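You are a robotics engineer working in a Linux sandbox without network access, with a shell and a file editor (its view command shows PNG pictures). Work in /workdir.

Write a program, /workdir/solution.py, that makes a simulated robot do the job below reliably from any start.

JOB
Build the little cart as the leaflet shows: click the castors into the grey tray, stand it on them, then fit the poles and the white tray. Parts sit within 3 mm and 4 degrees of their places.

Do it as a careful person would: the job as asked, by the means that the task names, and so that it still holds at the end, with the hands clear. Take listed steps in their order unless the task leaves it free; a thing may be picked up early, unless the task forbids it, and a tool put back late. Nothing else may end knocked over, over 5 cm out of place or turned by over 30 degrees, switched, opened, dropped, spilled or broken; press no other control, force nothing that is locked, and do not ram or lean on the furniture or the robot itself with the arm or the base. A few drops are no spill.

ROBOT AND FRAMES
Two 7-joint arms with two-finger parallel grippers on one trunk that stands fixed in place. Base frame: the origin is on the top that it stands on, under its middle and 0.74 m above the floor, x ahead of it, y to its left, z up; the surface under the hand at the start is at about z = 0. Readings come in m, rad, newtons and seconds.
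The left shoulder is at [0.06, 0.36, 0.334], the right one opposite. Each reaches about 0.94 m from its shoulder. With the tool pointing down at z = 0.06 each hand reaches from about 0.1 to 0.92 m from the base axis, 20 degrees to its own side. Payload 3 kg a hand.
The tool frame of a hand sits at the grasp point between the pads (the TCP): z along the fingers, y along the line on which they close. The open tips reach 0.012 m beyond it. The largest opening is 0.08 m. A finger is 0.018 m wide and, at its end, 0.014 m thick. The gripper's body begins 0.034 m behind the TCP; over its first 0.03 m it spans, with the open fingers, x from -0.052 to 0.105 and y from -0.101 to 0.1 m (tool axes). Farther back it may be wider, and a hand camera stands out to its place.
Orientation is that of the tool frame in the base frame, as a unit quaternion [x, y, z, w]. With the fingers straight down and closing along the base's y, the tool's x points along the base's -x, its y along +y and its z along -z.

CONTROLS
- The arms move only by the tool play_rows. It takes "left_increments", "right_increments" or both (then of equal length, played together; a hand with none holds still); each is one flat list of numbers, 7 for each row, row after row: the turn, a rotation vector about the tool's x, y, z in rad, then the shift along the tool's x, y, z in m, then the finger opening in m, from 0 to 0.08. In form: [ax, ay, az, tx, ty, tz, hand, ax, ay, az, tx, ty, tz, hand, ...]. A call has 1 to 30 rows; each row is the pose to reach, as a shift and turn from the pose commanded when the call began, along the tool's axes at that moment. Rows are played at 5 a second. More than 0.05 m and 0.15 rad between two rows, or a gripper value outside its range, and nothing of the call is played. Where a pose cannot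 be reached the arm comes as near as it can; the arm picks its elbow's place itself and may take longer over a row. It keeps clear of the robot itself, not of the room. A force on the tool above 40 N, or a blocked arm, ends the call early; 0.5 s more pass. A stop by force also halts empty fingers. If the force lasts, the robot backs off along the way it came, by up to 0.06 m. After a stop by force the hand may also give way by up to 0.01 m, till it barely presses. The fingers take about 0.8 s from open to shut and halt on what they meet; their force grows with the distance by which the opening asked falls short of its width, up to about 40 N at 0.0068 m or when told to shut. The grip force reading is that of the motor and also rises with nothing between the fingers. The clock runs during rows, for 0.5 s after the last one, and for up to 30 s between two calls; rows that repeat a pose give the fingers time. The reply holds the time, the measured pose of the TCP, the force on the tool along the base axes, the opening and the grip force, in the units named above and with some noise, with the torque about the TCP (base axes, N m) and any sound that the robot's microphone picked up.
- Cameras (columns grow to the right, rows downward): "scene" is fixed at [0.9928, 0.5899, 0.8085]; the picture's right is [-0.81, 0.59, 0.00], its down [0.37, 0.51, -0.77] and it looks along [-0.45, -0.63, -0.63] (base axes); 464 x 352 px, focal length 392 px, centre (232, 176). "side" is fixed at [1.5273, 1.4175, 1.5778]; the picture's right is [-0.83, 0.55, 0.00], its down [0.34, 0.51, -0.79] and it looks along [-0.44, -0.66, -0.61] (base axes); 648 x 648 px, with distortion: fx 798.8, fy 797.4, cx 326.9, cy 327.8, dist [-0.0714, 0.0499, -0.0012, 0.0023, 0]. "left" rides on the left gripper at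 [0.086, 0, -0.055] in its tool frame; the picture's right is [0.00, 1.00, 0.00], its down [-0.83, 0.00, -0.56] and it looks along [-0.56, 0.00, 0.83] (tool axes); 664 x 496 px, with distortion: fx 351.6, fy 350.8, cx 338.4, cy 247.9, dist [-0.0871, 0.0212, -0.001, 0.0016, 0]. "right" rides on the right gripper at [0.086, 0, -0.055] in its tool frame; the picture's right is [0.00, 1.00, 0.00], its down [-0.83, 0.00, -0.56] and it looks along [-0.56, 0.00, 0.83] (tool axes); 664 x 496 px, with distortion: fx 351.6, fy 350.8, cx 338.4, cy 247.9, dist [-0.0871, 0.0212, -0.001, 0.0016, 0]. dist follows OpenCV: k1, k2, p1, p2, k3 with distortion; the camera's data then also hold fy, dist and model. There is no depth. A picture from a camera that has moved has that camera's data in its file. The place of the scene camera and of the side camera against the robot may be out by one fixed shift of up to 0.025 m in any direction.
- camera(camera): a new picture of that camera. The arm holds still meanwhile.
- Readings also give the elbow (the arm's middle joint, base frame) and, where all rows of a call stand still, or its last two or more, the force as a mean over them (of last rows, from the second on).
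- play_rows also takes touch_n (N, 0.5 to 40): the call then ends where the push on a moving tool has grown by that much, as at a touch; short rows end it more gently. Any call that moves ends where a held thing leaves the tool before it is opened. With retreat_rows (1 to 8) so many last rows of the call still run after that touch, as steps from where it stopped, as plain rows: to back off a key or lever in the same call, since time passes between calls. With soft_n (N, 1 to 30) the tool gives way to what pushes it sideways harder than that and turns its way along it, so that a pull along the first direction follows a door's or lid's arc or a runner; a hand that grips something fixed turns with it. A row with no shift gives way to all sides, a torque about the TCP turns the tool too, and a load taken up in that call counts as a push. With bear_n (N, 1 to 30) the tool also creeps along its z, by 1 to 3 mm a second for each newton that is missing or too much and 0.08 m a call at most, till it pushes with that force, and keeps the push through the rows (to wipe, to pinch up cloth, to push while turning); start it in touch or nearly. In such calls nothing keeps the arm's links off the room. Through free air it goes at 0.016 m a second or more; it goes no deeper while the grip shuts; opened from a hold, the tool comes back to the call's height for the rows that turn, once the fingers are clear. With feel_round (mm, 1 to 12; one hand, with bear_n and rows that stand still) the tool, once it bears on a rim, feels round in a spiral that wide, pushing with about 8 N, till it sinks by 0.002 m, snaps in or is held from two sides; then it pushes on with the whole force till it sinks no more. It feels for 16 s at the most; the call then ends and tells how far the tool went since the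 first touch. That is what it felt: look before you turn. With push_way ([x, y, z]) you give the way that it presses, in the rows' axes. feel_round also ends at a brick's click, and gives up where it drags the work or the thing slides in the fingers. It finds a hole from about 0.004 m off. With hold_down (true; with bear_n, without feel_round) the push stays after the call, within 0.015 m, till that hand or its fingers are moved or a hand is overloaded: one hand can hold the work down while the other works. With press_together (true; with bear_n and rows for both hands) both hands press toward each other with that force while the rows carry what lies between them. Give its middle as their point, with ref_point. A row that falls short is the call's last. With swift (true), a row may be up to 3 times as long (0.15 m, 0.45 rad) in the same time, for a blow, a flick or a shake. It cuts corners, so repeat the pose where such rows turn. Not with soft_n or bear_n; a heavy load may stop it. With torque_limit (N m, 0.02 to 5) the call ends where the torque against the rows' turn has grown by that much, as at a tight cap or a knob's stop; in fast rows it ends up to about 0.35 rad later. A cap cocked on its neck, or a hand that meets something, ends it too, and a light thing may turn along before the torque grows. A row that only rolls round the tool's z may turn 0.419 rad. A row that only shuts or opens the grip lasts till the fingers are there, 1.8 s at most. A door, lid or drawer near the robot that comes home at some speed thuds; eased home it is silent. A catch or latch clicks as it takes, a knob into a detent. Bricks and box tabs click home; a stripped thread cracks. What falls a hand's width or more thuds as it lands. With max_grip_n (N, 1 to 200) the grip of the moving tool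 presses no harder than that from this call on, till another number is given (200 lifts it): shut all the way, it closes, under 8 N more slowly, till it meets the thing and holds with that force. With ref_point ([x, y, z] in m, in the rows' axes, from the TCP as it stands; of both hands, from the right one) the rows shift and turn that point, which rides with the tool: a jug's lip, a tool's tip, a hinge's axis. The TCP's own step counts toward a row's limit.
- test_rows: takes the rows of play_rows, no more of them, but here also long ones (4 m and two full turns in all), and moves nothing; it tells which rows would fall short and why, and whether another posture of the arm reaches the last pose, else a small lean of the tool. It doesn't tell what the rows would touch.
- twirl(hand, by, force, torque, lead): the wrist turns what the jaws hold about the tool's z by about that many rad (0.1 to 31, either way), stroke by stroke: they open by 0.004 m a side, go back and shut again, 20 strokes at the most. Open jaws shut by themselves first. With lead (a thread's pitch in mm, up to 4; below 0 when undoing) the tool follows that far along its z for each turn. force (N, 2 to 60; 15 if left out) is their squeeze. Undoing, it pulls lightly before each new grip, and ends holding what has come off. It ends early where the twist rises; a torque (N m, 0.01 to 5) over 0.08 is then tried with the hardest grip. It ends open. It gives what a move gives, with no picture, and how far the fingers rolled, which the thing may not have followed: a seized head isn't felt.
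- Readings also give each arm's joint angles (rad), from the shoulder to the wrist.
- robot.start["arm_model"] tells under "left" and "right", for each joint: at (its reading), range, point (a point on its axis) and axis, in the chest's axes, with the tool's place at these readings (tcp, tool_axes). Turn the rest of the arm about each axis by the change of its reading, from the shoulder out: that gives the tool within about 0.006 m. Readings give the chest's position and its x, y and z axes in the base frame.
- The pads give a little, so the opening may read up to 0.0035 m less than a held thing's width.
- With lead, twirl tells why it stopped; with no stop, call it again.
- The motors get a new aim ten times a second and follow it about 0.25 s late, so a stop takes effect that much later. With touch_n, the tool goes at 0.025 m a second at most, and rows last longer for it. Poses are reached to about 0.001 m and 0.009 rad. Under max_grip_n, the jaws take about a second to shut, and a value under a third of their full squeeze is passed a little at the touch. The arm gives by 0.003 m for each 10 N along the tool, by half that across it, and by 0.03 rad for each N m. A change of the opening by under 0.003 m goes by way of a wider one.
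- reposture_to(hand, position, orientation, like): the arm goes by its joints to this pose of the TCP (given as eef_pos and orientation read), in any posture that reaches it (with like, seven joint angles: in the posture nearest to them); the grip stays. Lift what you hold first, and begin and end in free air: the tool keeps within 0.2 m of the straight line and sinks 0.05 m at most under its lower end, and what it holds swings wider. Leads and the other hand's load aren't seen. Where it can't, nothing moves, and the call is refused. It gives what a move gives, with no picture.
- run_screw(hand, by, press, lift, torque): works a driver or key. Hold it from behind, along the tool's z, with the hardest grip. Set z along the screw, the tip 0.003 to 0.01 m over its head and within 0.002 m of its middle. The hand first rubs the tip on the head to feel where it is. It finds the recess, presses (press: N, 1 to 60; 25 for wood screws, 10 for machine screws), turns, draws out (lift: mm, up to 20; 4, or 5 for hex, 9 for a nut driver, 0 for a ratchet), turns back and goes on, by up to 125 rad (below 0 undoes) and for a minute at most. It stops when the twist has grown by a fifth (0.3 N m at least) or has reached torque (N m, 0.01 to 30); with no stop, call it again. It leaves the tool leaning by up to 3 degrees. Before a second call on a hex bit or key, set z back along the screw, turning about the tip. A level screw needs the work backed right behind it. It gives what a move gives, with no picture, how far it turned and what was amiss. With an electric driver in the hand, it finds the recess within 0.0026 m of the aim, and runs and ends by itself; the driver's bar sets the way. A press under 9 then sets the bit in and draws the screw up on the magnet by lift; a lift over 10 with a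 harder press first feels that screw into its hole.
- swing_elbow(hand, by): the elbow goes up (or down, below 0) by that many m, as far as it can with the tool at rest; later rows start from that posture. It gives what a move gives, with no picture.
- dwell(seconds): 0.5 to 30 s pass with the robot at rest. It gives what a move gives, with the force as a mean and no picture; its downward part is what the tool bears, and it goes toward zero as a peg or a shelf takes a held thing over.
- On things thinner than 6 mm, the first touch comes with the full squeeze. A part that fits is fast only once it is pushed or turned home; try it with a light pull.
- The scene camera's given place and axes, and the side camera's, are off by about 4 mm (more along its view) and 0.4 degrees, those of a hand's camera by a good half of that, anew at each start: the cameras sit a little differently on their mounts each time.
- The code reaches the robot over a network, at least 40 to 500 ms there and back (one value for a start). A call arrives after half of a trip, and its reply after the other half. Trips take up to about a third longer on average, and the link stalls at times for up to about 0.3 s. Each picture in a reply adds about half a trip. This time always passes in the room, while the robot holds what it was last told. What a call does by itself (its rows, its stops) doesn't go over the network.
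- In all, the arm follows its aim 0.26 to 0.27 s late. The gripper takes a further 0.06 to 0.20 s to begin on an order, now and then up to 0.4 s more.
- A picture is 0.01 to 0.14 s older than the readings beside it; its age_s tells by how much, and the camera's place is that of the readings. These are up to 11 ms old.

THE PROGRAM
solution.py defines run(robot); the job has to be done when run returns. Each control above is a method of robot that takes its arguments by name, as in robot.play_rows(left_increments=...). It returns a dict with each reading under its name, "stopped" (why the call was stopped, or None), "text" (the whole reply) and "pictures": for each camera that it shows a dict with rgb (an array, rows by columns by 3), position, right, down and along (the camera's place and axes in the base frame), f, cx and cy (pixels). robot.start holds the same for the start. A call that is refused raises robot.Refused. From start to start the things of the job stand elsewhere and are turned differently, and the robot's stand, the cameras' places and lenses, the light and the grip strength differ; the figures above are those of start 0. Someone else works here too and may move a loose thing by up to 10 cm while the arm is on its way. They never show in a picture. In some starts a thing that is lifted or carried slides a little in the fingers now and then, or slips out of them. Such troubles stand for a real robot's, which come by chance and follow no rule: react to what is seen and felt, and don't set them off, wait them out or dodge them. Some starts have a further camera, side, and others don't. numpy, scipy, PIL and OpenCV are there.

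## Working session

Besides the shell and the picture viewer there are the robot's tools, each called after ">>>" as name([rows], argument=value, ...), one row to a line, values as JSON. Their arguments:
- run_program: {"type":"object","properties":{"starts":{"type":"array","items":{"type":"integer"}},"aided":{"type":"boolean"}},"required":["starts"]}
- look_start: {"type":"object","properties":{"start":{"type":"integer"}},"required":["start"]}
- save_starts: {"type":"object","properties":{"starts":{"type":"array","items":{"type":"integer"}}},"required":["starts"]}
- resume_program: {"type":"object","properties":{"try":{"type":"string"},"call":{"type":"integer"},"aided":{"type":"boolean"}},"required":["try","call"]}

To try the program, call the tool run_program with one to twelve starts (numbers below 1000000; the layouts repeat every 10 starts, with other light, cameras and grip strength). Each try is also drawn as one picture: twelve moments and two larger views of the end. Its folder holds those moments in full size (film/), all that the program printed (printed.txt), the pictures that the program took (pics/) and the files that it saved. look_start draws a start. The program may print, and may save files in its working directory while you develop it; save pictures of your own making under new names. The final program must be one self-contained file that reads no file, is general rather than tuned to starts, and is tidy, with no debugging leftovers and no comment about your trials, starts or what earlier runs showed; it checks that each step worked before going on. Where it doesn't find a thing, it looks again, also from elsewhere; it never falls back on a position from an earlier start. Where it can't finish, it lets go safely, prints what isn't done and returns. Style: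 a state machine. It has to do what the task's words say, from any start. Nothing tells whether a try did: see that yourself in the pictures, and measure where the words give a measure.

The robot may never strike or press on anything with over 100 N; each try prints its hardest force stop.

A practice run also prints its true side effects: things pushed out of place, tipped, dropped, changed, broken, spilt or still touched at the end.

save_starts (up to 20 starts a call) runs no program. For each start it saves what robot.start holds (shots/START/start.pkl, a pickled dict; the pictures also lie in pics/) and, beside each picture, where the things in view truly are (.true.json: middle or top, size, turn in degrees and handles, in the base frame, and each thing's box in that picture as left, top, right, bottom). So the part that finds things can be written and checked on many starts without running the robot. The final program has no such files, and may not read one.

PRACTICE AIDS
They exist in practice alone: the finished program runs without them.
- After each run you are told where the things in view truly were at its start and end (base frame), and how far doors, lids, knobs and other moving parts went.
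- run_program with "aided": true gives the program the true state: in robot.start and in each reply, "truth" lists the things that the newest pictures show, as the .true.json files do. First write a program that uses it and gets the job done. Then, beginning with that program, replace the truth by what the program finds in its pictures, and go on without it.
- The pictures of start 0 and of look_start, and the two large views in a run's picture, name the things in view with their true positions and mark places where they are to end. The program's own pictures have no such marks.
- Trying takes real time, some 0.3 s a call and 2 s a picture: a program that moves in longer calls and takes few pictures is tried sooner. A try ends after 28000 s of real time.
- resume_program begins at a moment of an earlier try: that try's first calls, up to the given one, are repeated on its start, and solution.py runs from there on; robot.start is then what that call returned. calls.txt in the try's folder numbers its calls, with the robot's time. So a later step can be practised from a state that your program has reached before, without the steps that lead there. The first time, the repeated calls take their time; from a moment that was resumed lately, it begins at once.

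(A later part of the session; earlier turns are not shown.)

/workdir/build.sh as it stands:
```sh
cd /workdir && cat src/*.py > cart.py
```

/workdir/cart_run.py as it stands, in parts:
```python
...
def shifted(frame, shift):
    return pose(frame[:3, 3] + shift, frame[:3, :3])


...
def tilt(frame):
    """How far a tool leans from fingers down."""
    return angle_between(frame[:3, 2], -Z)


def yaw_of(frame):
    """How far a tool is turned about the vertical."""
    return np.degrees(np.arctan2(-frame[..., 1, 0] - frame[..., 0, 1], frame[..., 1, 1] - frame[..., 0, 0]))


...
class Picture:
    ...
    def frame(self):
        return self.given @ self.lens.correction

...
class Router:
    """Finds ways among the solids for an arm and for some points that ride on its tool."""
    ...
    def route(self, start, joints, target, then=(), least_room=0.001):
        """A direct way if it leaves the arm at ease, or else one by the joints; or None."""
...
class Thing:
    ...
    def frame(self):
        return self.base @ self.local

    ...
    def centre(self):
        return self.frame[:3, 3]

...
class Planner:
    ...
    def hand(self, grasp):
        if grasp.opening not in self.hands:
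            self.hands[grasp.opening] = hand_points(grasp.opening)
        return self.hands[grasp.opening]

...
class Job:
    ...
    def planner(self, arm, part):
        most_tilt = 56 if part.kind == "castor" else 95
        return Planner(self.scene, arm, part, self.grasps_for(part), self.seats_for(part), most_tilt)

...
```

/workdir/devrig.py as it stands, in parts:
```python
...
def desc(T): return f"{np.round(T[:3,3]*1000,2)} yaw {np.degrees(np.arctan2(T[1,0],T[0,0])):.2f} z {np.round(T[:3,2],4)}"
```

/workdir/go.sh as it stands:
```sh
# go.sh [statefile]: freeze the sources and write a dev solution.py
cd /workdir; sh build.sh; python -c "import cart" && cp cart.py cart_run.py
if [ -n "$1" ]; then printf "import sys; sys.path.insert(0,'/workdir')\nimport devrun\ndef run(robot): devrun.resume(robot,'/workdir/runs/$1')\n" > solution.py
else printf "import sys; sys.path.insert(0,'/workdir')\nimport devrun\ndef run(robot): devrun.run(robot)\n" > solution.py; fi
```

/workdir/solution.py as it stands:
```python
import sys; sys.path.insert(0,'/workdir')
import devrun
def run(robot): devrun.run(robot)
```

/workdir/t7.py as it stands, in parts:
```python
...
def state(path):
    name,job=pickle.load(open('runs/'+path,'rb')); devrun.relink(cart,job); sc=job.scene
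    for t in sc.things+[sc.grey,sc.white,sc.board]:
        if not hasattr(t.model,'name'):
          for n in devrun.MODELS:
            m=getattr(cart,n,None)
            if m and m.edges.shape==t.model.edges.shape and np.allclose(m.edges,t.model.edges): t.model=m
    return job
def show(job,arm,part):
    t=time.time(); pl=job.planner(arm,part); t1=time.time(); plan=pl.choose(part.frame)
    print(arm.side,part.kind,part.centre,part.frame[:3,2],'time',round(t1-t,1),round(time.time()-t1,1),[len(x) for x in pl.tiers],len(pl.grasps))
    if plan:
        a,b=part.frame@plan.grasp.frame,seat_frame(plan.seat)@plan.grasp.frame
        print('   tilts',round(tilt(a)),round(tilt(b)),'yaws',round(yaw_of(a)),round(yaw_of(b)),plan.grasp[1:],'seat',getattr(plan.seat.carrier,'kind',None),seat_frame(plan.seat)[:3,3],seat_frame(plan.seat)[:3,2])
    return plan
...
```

```bash
cd /workdir; echo '{}' > drops; sh go.sh; cat tr.sh; cat off.py t7.py; nproc
```

```text
# tr.sh run pattern before after count
grep -v "^  \[[0-9]*\] [a-z_]* [lr] [0-9.]* \({'hand.*\|  \[.*\) \['stops so far[^']*'\]$" /workdir/runs/$1/trace.txt | grep -B${3:-12} -A${4:-6} -m${5:-1} -- "$2" | cut -c1-${6:-210}
import pickle,time,os
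os.system('sh /workdir/build.sh')
from cart import *
import cart, dev
from mont import mont
def load(path,lenses=None):
    if os.path.exists(f'/workdir/runs/{path}/log.pks'):
        log=[]; f=open(f'/workdir/runs/{path}/log.pks','rb')
        try:
            while True: log.append(pickle.load(f))
        except (EOFError,pickle.UnpicklingError): pass
    else: log=pickle.load(open(f'/workdir/runs/{path}/log.pkl','rb'))
    lenses=lenses or {'left':Lens(),'right':Lens()}
    out=[]
    for l in log:
        h=l['cam']
        if h not in lenses: continue
        T=dev.pose_of(l['rd'],h); T[:3,3]=np.array(l['pic']['position'])-T[:3,:3]@CAMERA_AT
        p=Picture(l['pic'],lenses[h],T,[q.moved(T) for q in finger_solids(l['rd'][h+'_grip_width'])]); p.tag=l['tag']; p.call=l.get('call'); p.hand=h; p.truth=l['truth']; p.rd=l['rd']; p.data=l['pic']; out.append(p)
    return out,lenses
def truths(pics,name):
    out=[]
    for p in pics:
        for t in p.truth or []:
            if name in t['name'] and t['centre'] not in [a['centre'] for a in out]: out.append(t)
    return out
def draw(p,items,scale=2,crop=None,gain=1.0,screens=()):
    """items: (model, frame)"""
    im=np.clip(255*(p.rgb[...,::-1]*gain/255)**0.8,0,255).astype(np.uint8)
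    im=cv2.resize(im,None,fx=scale,fy=scale,interpolation=cv2.INTER_CUBIC); allp=[]
    for m,T in items:
        tc=inverse(p.frame)@T; s=Sighting(p,m,tc,0.0,screens); px=s.project(tc); ok=s.agreeing()>0.5
        for q,o in zip(px,ok):
            cv2.circle(im,tuple(int(round(v)) for v in (q+0.5)*scale-0.5),1,(0,255,0) if o else (0,0,255),-1)
        allp.append(px)
    if crop is not None:
        if np.isscalar(crop):
            a=np.vstack(allp); c=(a.min(0)+a.max(0))/2 if len(a) else p.size/2; crop=(c[0],c[1],crop)
        im=cv2.getRectSubPix(im,(int(2*crop[2]*scale),int(2*crop[2]*scale)),(float(int(crop[0]*scale)),float(int(crop[1]*scale))))
    return im
def desc(T): return f"{np.round(T[:3,3]*1000,2)} yaw {heading(T[:3,0]):.2f} z {np.round(T[:3,2],3)}"

def bgr(p,g=0.75): return np.clip(255*(p.rgb[...,::-1]/255)**g,0,255).astype(np.uint8)
np.set_printoptions(precision=4,suppress=True,linewidth=200)
from off import *
import sys, devrun
sys.modules['cart']=cart
def state(path):
    name,job=pickle.load(open('runs/'+path,'rb')); devrun.relink(cart,job); sc=job.scene
    for t in sc.things+[sc.grey,sc.white,sc.board]:
        if not hasattr(t.model,'name'):
          for n in devrun.MODELS:
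            m=getattr(cart,n,None)
            if m and m.edges.shape==t.model.edges.shape and np.allclose(m.edges,t.model.edges): t.model=m
    return job
def show(job,arm,part):
    t=time.time(); pl=job.planner(arm,part); t1=time.time(); plan=pl.choose(part.frame)
    print(arm.side,part.kind,part.centre,part.frame[:3,2],'time',round(t1-t,1),round(time.time()-t1,1),[len(x) for x in pl.tiers],len(pl.grasps))
    if plan:
        a,b=part.frame@plan.grasp.frame,seat_frame(plan.seat)@plan.grasp.frame
        print('   tilts',round(tilt(a)),round(tilt(b)),'yaws',round(yaw_of(a)),round(yaw_of(b)),plan.grasp[1:],'seat',getattr(plan.seat.carrier,'kind',None),seat_frame(plan.seat)[:3,3],seat_frame(plan.seat)[:3,2])
    return plan
def pictures(run,call):
    """the job at a state, and all the pictures of the run with its lenses"""
    job=state(f'{run}/state{call}.pkl')
    pics,_=load(run,{'left':job.left.lens,'right':job.right.lens})
    return job,pics
def at(run,k,cal=None):
    """job at the last state before picture k, and that picture"""
    import re
    tr=open(f'runs/{run}/trace.txt').read()
    call=[int(a) for a,b in re.findall(r'== \w+ call (\d+) pic (\d+)',tr) if int(b)<=k][-1]
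    job=state(f'{run}/state{call}.pkl'); L=cal or {'left':job.left.lens,'right':job.right.lens}
    pics,_=load(run,L); p=pics[k]; arm=getattr(job,p.hand); p.load=[s.moved(p.tool) for s in arm.load]
    return job,p
2
```

>>> run_program(starts=[2,3])

```text
start 2: the program ran to its end; ended at 600 s after 246 calls; force stops 0; side effects: none; picture: runs/026_start2/film.png
truly, at the start (base frame, m): grey cart tray middle [0.483, -0.058, 0.021], turned 84.0 degrees; cart pole middle [0.465, -0.443, 0.099], turned 0.0 degrees; cart pole middle [0.465, -0.363, 0.099], turned 0.0 degrees; cart pole middle [0.395, -0.443, 0.099], turned 0.0 degrees; cart pole middle [0.395, -0.363, 0.099], turned 0.0 degrees; white cart tray middle [0.567, 0.244, 0.021], turned 4.0 degrees; castor middle [0.615, -0.443, 0.043], turned 90.0 degrees; castor middle [0.615, -0.363, 0.043], turned 90.0 degrees; castor middle [0.535, -0.443, 0.043], turned 90.0 degrees; castor middle [0.535, -0.363, 0.043], turned 90.0 degrees; cart parts board middle [0.51, -0.403, 0.02], turned 90.0 degrees
truly, at the end (base frame, m): grey cart tray middle [0.482, -0.071, 0.068], turned -91.0 degrees; cart pole middle [0.406, 0.053, 0.155], turned -1.0 degrees; cart pole middle [0.403, -0.193, 0.155], turned -1.0 degrees; cart pole middle [0.559, -0.194, 0.155], turned -1.0 degrees; cart pole middle [0.562, 0.052, 0.155], turned 0.0 degrees; white cart tray middle [0.482, -0.071, 0.245], turned 89.0 degrees; castor middle [0.393, -0.193, 0.029], turned -90.0 degrees; castor middle [0.395, 0.053, 0.029], turned -91.0 degrees; castor middle [0.549, -0.194, 0.029], turned -91.0 degrees; castor middle [0.551, 0.052, 0.029], turned -90.0 degrees; cart parts board middle [0.51,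 -0.403, 0.02], turned 90.0 degrees
The cart is built. | t 599.6 calls 246

start 3: the program ran to its end; ended at 962 s after 447 calls; force stops 0; side effects: none; picture: runs/026_start3/film.png
truly, at the start (base frame, m): grey cart tray middle [0.489, -0.087, 0.021], turned 90.0 degrees; cart pole middle [0.465, -0.443, 0.099], turned 0.0 degrees; cart pole middle [0.465, -0.363, 0.099], turned 0.0 degrees; cart pole middle [0.395, -0.443, 0.099], turned 0.0 degrees; cart pole middle [0.395, -0.363, 0.099], turned 0.0 degrees; white cart tray middle [0.531, 0.264, 0.021], turned 124.0 degrees; castor middle [0.615, -0.443, 0.043], turned 90.0 degrees; castor middle [0.328, -0.358, 0.016], turned -99.0 degrees; castor middle [0.535, -0.443, 0.043], turned 90.0 degrees; castor middle [0.547, -0.617, 0.021], turned -146.0 degrees; cart parts board middle [0.51, -0.403, 0.02], turned 90.0 degrees; cart leaflet middle [0.161, -0.069, 0.133], turned 89.0 degrees
truly, at the end (base frame, m): grey cart tray middle [0.491, -0.088, 0.021], turned 90.0 degrees; cart pole middle [0.465, -0.443, 0.099], turned 0.0 degrees; cart pole middle [0.465, -0.363, 0.099], turned 0.0 degrees; cart pole middle [0.395, -0.443, 0.099], turned 0.0 degrees; cart pole middle [0.395, -0.363, 0.099], turned 0.0 degrees; white cart tray middle [0.531, 0.264, 0.021], turned 124.0 degrees; castor middle [0.402, 0.035, 0.06], turned 90.0 degrees; castor middle [0.328, -0.358, 0.016], turned -99.0 degrees; castor middle [0.403, -0.211, 0.06], turned 90.0 degrees; castor middle [0.558, 0.036, 0.06], turned 90.0 degrees; cart parts board middle [0.51, -0.403, 0.02], turned 90.0 degrees
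fetch_castor: reposture_to was refused: it found no way there; nothing moved; fetch_castor: reposture_to was refused: it found no way there; nothing moved; fetch_castor: reposture_to was refused: it found no way there; nothing moved; fetch_castor: reposture_to was refused: it found no way there; nothing moved; fetch_castor: reposture_to was refused: it found no way there; nothing moved; fetch_castor: reposture_to was refused: it found no way there; nothing moved; fetch_castor: reposture_to was refused: it found no way there; nothing moved; fetch_castor: reposture_to was refused: it found no way there; nothing moved; Not done: clicking in the castors, standing the grey tray on its castors, fitting the pole | t 961.6 calls 435
```

View /workdir/runs/026_start2/film.png

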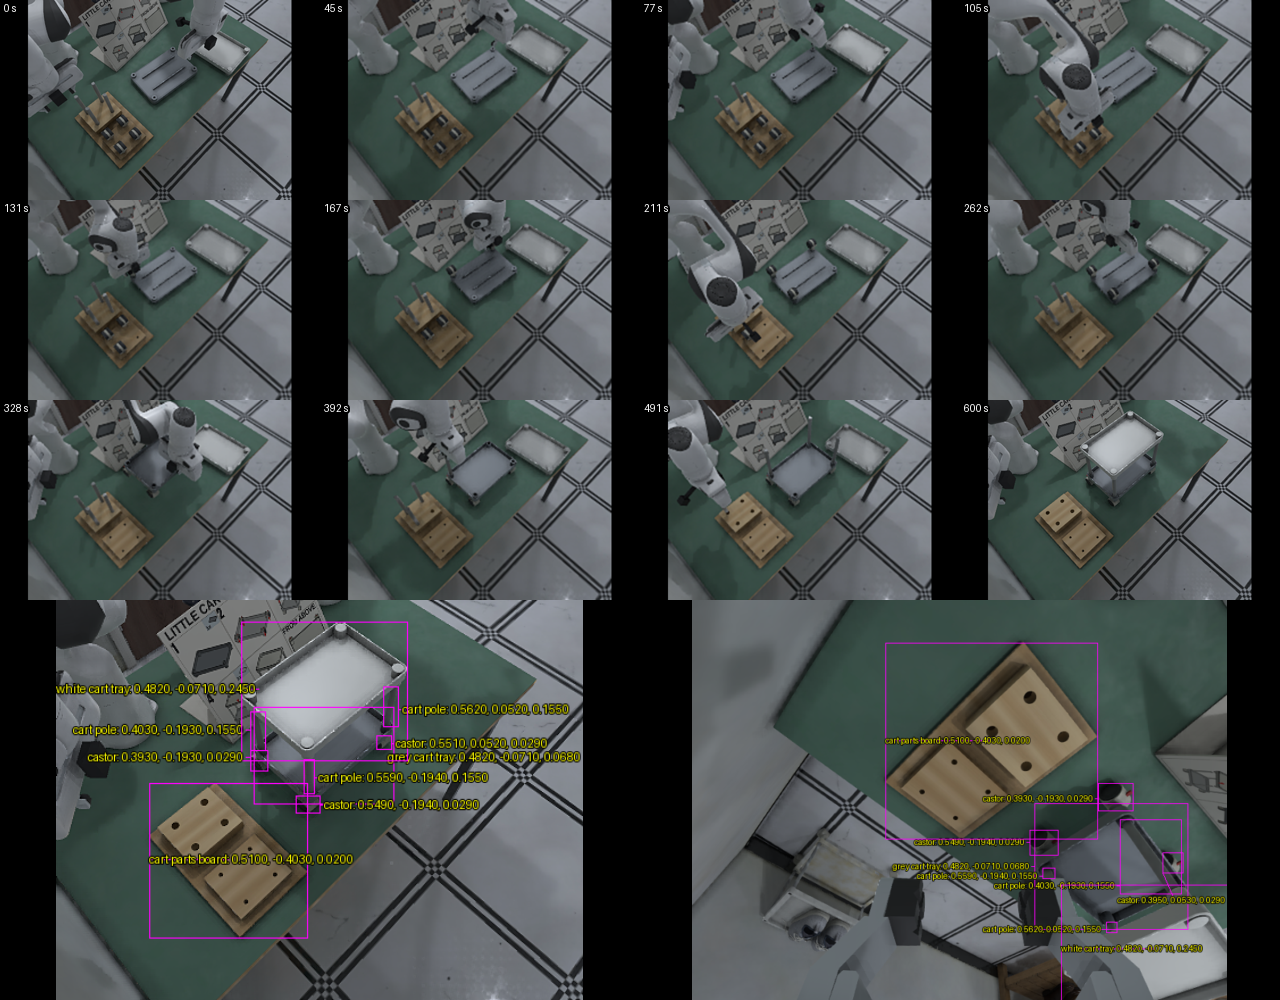

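```bash
cd /workdir; sh tr.sh 026_start2 "== fetch_white" 0 60 1 200; echo ------; sh tr.sh 026_start3 "was refused" 14 6 1 330
```

```text
== fetch_white_tray call 206 pic 45 t 506 real 678 cpu 55
plan left white tray [0.5672 0.2436 0.0414] tilts 0.0708193029415582 0.024323549366240645 [ 0.4824 -0.0702  0.2678]
    fit white tray pic45 [0.89] moved 0.6 0.1 -> [567.39 244.16  41.23] yaw 4.22 z [ 0.     -0.0015  1.    ]
    fit white tray pic46 [0.88] moved 0.4 0.0 -> [566.96 244.18  41.23] yaw 4.20 z [ 0.0001 -0.0013  1.    ]
== place call 215 pic 47 t 531 real 701 cpu 56
    hold 1 0.78 [-0.7  0.7  1.1] 0.9
    hold 4 0.79 [-0.7  0.7  1.1] 0.9
    fit grey tray pic48 [0.76] moved 1.2 0.2 -> [481.68 -71.02  90.64] yaw -90.51 z [-0.0004  0.      1.    ]
    fit pole pic48 [0.54, 0.51] moved 0.3 0.2 -> [ 402.65 -193.01  156.65] yaw -0.51 z [-0.0046 -0.0001  1.    ]
  pole True [-0.0003  0.0003  0.    ] [ 0.1227 -0.0779  0.066 ]
    fit pole pic48 [0.26, 0.26] moved 0.0 0.0 -> [404.76  52.67 156.61] yaw -0.51 z [-0.0004  0.      1.    ]
    fit pole pic48 [0.26, 0.26] moved 0.0 0.0 -> [404.76  52.67 156.61] yaw -0.51 z [-0.0004  0.      1.    ]
    fit pole pic48 [0.0, 0.0] moved 0.0 0.0 -> [404.76  52.67 156.61] yaw -0.51 z [-0.0004  0.      1.    ]
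  pole False [0. 0. 0.] [-0.123 -0.078  0.066]
    fit pole pic48 [0.26, 0.26] moved 0.0 0.0 -> [560.75  51.27 156.67] yaw -0.51 z [-0.0004  0.      1.    ]
    fit pole pic48 [0.26, 0.26] moved 0.0 0.0 -> [560.75  51.27 156.67] yaw -0.51 z [-0.0004  0.      1.    ]
    fit pole pic48 [0.0, 0.0] moved 0.0 0.0 -> [560.75  51.27 156.67] yaw -0.51 z [-0.0004  0.      1.    ]
  pole False [0. 0. 0.] [-0.123  0.078  0.066]
    fit pole pic48 [0.77] moved 0.4 0.3 -> [ 558.88 -194.81  156.47] yaw -0.51 z [0.0031 0.0032 1.    ]
  pole True [ 0.0007  0.0002 -0.0002] [0.1231 0.0783 0.0658]
  miss [-0.3 -0.7 25.5]
  high -0.9 False [-0.4  0.2  2.6]
== inspect call 233 pic 49 t 570 real 760 cpu 60
    fit grey tray pic50 [0.7, 0.68] moved 0.2 0.0 -> [481.65 -70.87  90.67] yaw -90.51 z [-0.0004  0.0001  1.    ]
    fit white tray pic50 [0.85] moved 0.6 0.1 -> [481.87 -70.77 267.2 ] yaw 89.52 z [0.0013 0.0002 1.    ]
  gaps [-0.5881 -0.631  -0.365  -0.3221] [-0.0001  0.0003  0.1765]
== finish call 245 pic 51 t 593 real 785 cpu 62
The cart is built.
------
== fetch_castor call 47 pic 17 t 120 real 139 cpu 24
plan right castor [ 0.5349 -0.4428  0.0515] tilts 9.565820000875025 9.954273622500725 [ 0.4012 -0.2099  0.0692]
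    fit castor pic17 [0.84] moved 1.4 0.5 -> [ 534.81 -442.67   52.9 ] yaw 0.01 z [ 0.0011  0.0001 -1.    ]
    fit castor pic18 [0.79] moved 1.1 1.4 -> [ 534.63 -442.78   51.82] yaw 0.12 z [ 0.0239 -0.0066 -0.9997]
== place call 56 pic 19 t 142 real 166 cpu 25
    hold 1 0.88 [-1.5 -0.1  0.3] 1.8
    fit grey tray pic19 [0.91] moved 0.3 0.1 -> [489.3  -86.94   0.87] yaw 90.17 z [ 0.0007  0.0004 -1.    ]
  miss [-0.2  1.3 16.7]
  [61] play_ r 153.7 {'touch_n': 10.0} stopped in row 10 (right hand): the force on the tool changed by as mu [0.4039, -0.2106, 0.0707] F [0.6, -0.4, -0.4] [-0.12, 0.17, -0.05] g 0.0353 ['heard: snap']
  high -0.4 True [ 0.6 -0.4 -0.4]
== fetch_castor call 63 pic 20 t 156 real 189 cpu 26
stray [ 0.542  -0.6097  0.0205] [ 0.5422 -0.6093  0.0196] [ 0.5559 -0.8271  0.0832] 0.7936980944922958
stray [ 0.3288 -0.3587  0.0207] [ 0.3341 -0.3588  0.0221] [-0.6975  0.0978 -0.7098] 0.8450476738289652
plan right castor [ 0.3341 -0.3588  0.0221] tilts 5.241837992684605 49.95711853646155 [0.5569 0.0362 0.0695]
fetch_castor: reposture_to was refused: it found no way there; nothing moved
== recover call 75 pic 24 t 193 real 233 cpu 37
== survey call 75 pic 24 t 193 real 233 cpu 37
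    fit board pic27 [0.92] moved 0.4 0.0 -> [ 510.   -402.65    0.15] yaw -0.00 z [-0.0007  0.0008  1.    ]
    fit white tray pic27 [0.86] moved 0.1 0.0 -> [531.19 264.25  40.93] yaw -56.19 z [ 0.0007 -0.0016  1.    ]
    fit grey tray pic27 [0.9] moved 0.9 0.1 -> [490.08 -86.65   0.5 ] yaw 90.28 z [ 0.0007  0.0005 -1.    ]
    things boa@-[ 510. -403.    0.] whi@-[531. 264.  41.] gre@-[490. -87.   1.] cas@gr cas@gr pol@bo pol@bo pol@bo pol@bo str@-[ 329. -358.   21.] str@-[ 542. -610.   20.]
```

```bash
cd /workdir; grep -n -B8 -A2 -m2 "was refused" runs/026_start3/trace.txt | cut -c1-420; cat devrig.py | head -60; cat t23.py
```

```text
29-    fit grey tray pic19 [0.91] moved 0.3 0.1 -> [489.3  -86.94   0.87] yaw 90.17 z [ 0.0007  0.0004 -1.    ]
30-  miss [-0.2  1.3 16.7]
31-  [61] play_ r 153.7 {'touch_n': 10.0} stopped in row 10 (right hand): the force on the tool changed by as mu [0.4039, -0.2106, 0.0707] F [0.6, -0.4, -0.4] [-0.12, 0.17, -0.05] g 0.0353 ['heard: snap']
32-  high -0.4 True [ 0.6 -0.4 -0.4]
33-== fetch_castor call 63 pic 20 t 156 real 189 cpu 26
34-stray [ 0.542  -0.6097  0.0205] [ 0.5422 -0.6093  0.0196] [ 0.5559 -0.8271  0.0832] 0.7936980944922958
35-stray [ 0.3288 -0.3587  0.0207] [ 0.3341 -0.3588  0.0221] [-0.6975  0.0978 -0.7098] 0.8450476738289652
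36-plan right castor [ 0.3341 -0.3588  0.0221] tilts 5.241837992684605 49.95711853646155 [0.5569 0.0362 0.0695]
37:fetch_castor: reposture_to was refused: it found no way there; nothing moved
38-== recover call 75 pic 24 t 193 real 233 cpu 37
39-== survey call 75 pic 24 t 193 real 233 cpu 37
40-    fit board pic27 [0.92] moved 0.4 0.0 -> [ 510.   -402.65    0.15] yaw -0.00 z [-0.0007  0.0008  1.    ]
41-    fit white tray pic27 [0.86] moved 0.1 0.0 -> [531.19 264.25  40.93] yaw -56.19 z [ 0.0007 -0.0016  1.    ]
42-    fit grey tray pic27 [0.9] moved 0.9 0.1 -> [490.08 -86.65   0.5 ] yaw 90.28 z [ 0.0007  0.0005 -1.    ]
43-    things boa@-[ 510. -403.    0.] whi@-[531. 264.  41.] gre@-[490. -87.   1.] cas@gr cas@gr pol@bo pol@bo pol@bo pol@bo str@-[ 329. -358.   21.] str@-[ 542. -610.   20.]
44-== fetch_castor call 89 pic 28 t 218 real 263 cpu 42
45-stray [ 0.5422 -0.6097  0.0205] [ 0.5422 -0.6093  0.0193] [ 0.5507 -0.8304  0.0853] 0.801825750661815
46-stray [ 0.329  -0.3585  0.0205] [ 0.3343 -0.3587  0.0222] [-0.6961  0.1008 -0.7108] 0.8420504124986847
47-plan right castor [ 0.3343 -0.3587  0.0222] tilts 5.330497753428792 49.95971070064153 [0.5574 0.0366 0.0691]
48:fetch_castor: reposture_to was refused: it found no way there; nothing moved
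49-== recover call 102 pic 32 t 257 real 303 cpu 52
50-== survey call 102 pic 32 t 257 real 303 cpu 52
"""dev wrapper: logs pictures, prints calls"""
import sys,os,pickle,time,atexit
sys.path.insert(0,'/workdir')
import numpy as np
np.set_printoptions(precision=4,suppress=True,linewidth=200)
class Spy:
    def __init__(s,robot,verbose=True,start=None):
        s._r=robot; s.Refused=robot.Refused; s.start=dict(robot.start); s.verbose=verbose; s.tag=''; s.n=0
        s.first=start
        s.rd=robot.start; s.f=open('log.pks','wb'); s.truth=robot.start.get('truth'); s.calls=0
    def camera(s,camera):
        r=s._r.camera(camera=camera); s.truth=r.get('truth'); s.calls+=1
        pickle.dump(dict(rd={k:v for k,v in s.rd.items() if k not in('pictures','arm_model')},pic=r['pictures'][camera],cam=camera,tag=s.tag,truth=r.get('truth'),call=s.calls),s.f); s.f.flush(); s.n+=1
        return r
    def __getattr__(s,name):
        def call(**kw):
            r=getattr(s._r,name)(**kw); s.calls+=1
            if name=='test_rows': return r
            s.rd=r
            h=kw.get('hand') or ('left' if 'left_increments' in kw else 'right')
            extra=[l for l in r['text'].split('\n') if not l.startswith(('left','right','chest','t:','stops so far'))]
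            opts={k:v for k,v in kw.items() if 'increments' not in k and k not in('hand','position','orientation','like')}
            if s.verbose or r['stopped'] or extra:
                print(f'  [{s.calls}]',name[:5],h[0],r['t'],opts or '',(r['stopped'] or '')[:70],r[h+'_eef_pos'],'F',r[h+'_wrist_force'],r[h+'_torque'],'g',r[h+'_grip_width'],[e[:150] for e in extra if e!=r['stopped']] or '')
            return r
        return call
    def tell(s,name):
        r=s.camera('scene'); out=[t for t in r['truth'] if name in t['name']]
        for t in out: print('   T',t['name'],t['centre'],t['yaw'],t['tilt'],t['foot_top_z'])
        return out
def resumed(robot,path,verbose=True):
    import cart
    st=pickle.load(open(path,'rb')); spy=Spy(robot,verbose); spy.start=st['start']; rig=cart.Rig(spy)
    rig.call('dwell',seconds=0.5)
    for a,l in zip((rig.left,rig.right),st['lens']):
        a.lens=l; a.aim=a.tool; a.opening=0 if a.read('finger_force')>5 else min(0.08,a.width)
    return spy,rig,st
def cam(pos,yaw,pitch):
    import cart
    T=cart.tool([0,0,0],yaw,pitch); return cart.shifted(T,np.array(pos)-T[:3,:3]@cart.CAMERA_AT)
def desc(T): return f"{np.round(T[:3,3]*1000,2)} yaw {np.degrees(np.arctan2(T[1,0],T[0,0])):.2f} z {np.round(T[:3,2],4)}"
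from t7 import *
job=state('022_start3/state115.pkl'); sc=job.scene; sc.unknown=[]
part=sc.on(None,'castor')[0]
plan=show(job,job.right,part)
pl=job.planner(job.right,part); g=plan.grasp; T=part.frame@g.frame; arm=job.right
for h in (0.14,LIFT):
    t=time.time(); r=Router(arm,pl.hand(g),pl.around).route(arm.aim,arm.joints,shifted(T,h*Z),[T] if h==LIFT else []); print(h,time.time()-t,r and (len(r.path),r.joints))
for f,q in r.stops: print(f[:3,3],q)
```

```bash
cd /workdir; python - <<'E'
from t7 import *
import pickle
job=state('026_start3/state75.pkl'); sc=job.scene; sc.unknown=[]
arm=job.right
print(arm.joints, desc(arm.tool)); print(arm.chain.low-0.06, arm.chain.high+0.06)
part=[p for p in sc.on(None,'castor') if p.centre[0]<0.4][0]
plan=show(job,job.right,part)
pl=job.planner(job.right,part); g=plan.grasp; T=part.frame@g.frame
for h in (0.14,LIFT):
    t=time.time(); r=Router(arm,pl.hand(g),pl.around).route(arm.aim,arm.joints,shifted(T,h*Z),[T] if h==LIFT else []); print(h,time.time()-t,r and (len(r.path),r.joints))
    if r:
      for f,q in r.stops: print(f[:3,3],round(tilt(f)),round(yaw_of(f)),q)
show(job,job.left,part)
E
```

```text
[ 1.417 -0.742 -1.065  2.927 -1.011  0.85   1.398] [ 335.06 -198.97  178.22] yaw 171.53 z [ 0.088 -0.023 -0.996]
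[-2.8623 -1.7279 -2.8623  0.1047 -2.8623 -0.576  -3.6477] [2.8623 1.7279 2.8623 3.0369 2.8623 3.1241 2.0769]
right castor [ 0.3341 -0.3588  0.0221] [-0.6975  0.0978 -0.7098] time 0.1 1.0 [2, 48, 112] 274
   tilts 5 50 yaws -8 -180 (0.056, 0.036, 0.0) seat grey tray [0.5569 0.0362 0.0695] [ 0.0007  0.0004 -1.    ]
0.14 0.11241340637207031 None
0.045 0.42407894134521484 (2, array([ 1.8473, -0.5201, -2.2763,  2.8326, -1.9333,  0.3893,  1.5737]))
[ 0.3346 -0.1989  0.1782] 5 -8 [ 1.4076 -0.7433 -1.0554  2.9317 -1.0092  0.8498  1.3938]
[ 0.3346 -0.1989  0.1395] 5 -8 [ 1.5045 -0.5723 -1.2061  2.932  -1.0943  0.664   1.4495]
[ 0.3346 -0.1989  0.1008] 5 -8 [ 1.7163 -0.3297 -1.4369  2.9169 -1.1291  0.4121  1.4988]
[ 0.3346 -0.1989  0.0621] 5 -8 [ 2.1886 -0.3872 -1.9565  2.8419 -1.4305  0.3983  1.7376]
[ 0.3346 -0.2389  0.0621] 5 -8 [ 2.0446 -0.32   -1.9535  2.891  -1.4623  0.3239  1.6483]
[ 0.3346 -0.2789  0.0621] 5 -8 [ 1.9117 -0.262  -1.9702  2.9254 -1.4953  0.2548  1.5456]
[ 0.3346 -0.3189  0.0621] 5 -8 [ 1.8036 -0.2199 -2.0177  2.9435 -1.5264  0.1977  1.4302]
[ 0.3346 -0.3589  0.0621] 5 -8 [ 1.7035 -0.1867 -2.0706  2.9537 -1.5102  0.1517  1.2678]
left castor [ 0.3341 -0.3588  0.0221] [-0.6975  0.0978 -0.7098] time 0.2 9.9 [2, 48, 112] 274
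```

```bash
cd /workdir; for r in runs/0[12]*; do [ -f $r/trace.txt ] && { echo "$r: $(grep -c '== place' $r/trace.txt) places; last t $(grep '^== ' $r/trace.txt | tail -1 | awk '{print $8}'); $(grep -v DROPPED $r/trace.txt | grep '^  \[' | grep 'left the tool' | awk '{print $4}' | tr '\n' ' ') slides: $(grep '^    hold' $r/trace.txt | tr -d '[]' | awk '{if ($4*$4+$5*$5+$6*$6>25 || $7>6) printf "(%s %s %s %s|%s) ",$3,$4,$5,$6,$7}')"; }; done 2>/dev/null | cut -c1-300
```

```text
runs/021_start1: 3 places; last t 257;  slides: 
runs/021_start2: 6 places; last t 440;  slides: 
runs/021_start3: 12 places; last t 756;  slides: 
runs/021_start4: 4 places; last t 341; 120.3  slides: 
runs/021_start5: 10 places; last t 624; 622.2  slides: (0.6202073693275452 1.2 -0.6 1.9|6.6) (0.5360891819000244 0.4 -0.1 -0.3|8.0) (0.5408661365509033 -1.3 0.3 -2.4|18.9) (0.5493559837341309 0.7 -0.1 1.9|36.5) 
runs/021_start6: 4 places; last t 677;  slides: 
runs/022_start2: 9 places; last t 610;  slides: 
runs/022_start3: 4 places; last t 558;  slides: (0.8 1.5 0.1 0.3|7.3) 
runs/023_start2: 0 places; last t 544;  slides: 
runs/025_start2: 12 places; last t 911;  slides: (0.86 2. 0. 3.|8.9) 
runs/025_start7: 16 places; last t 1129;  slides: 
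runs/026_start2: 10 places; last t 593;  slides: 
runs/026_start3: 5 places; last t 952;  slides: 
```

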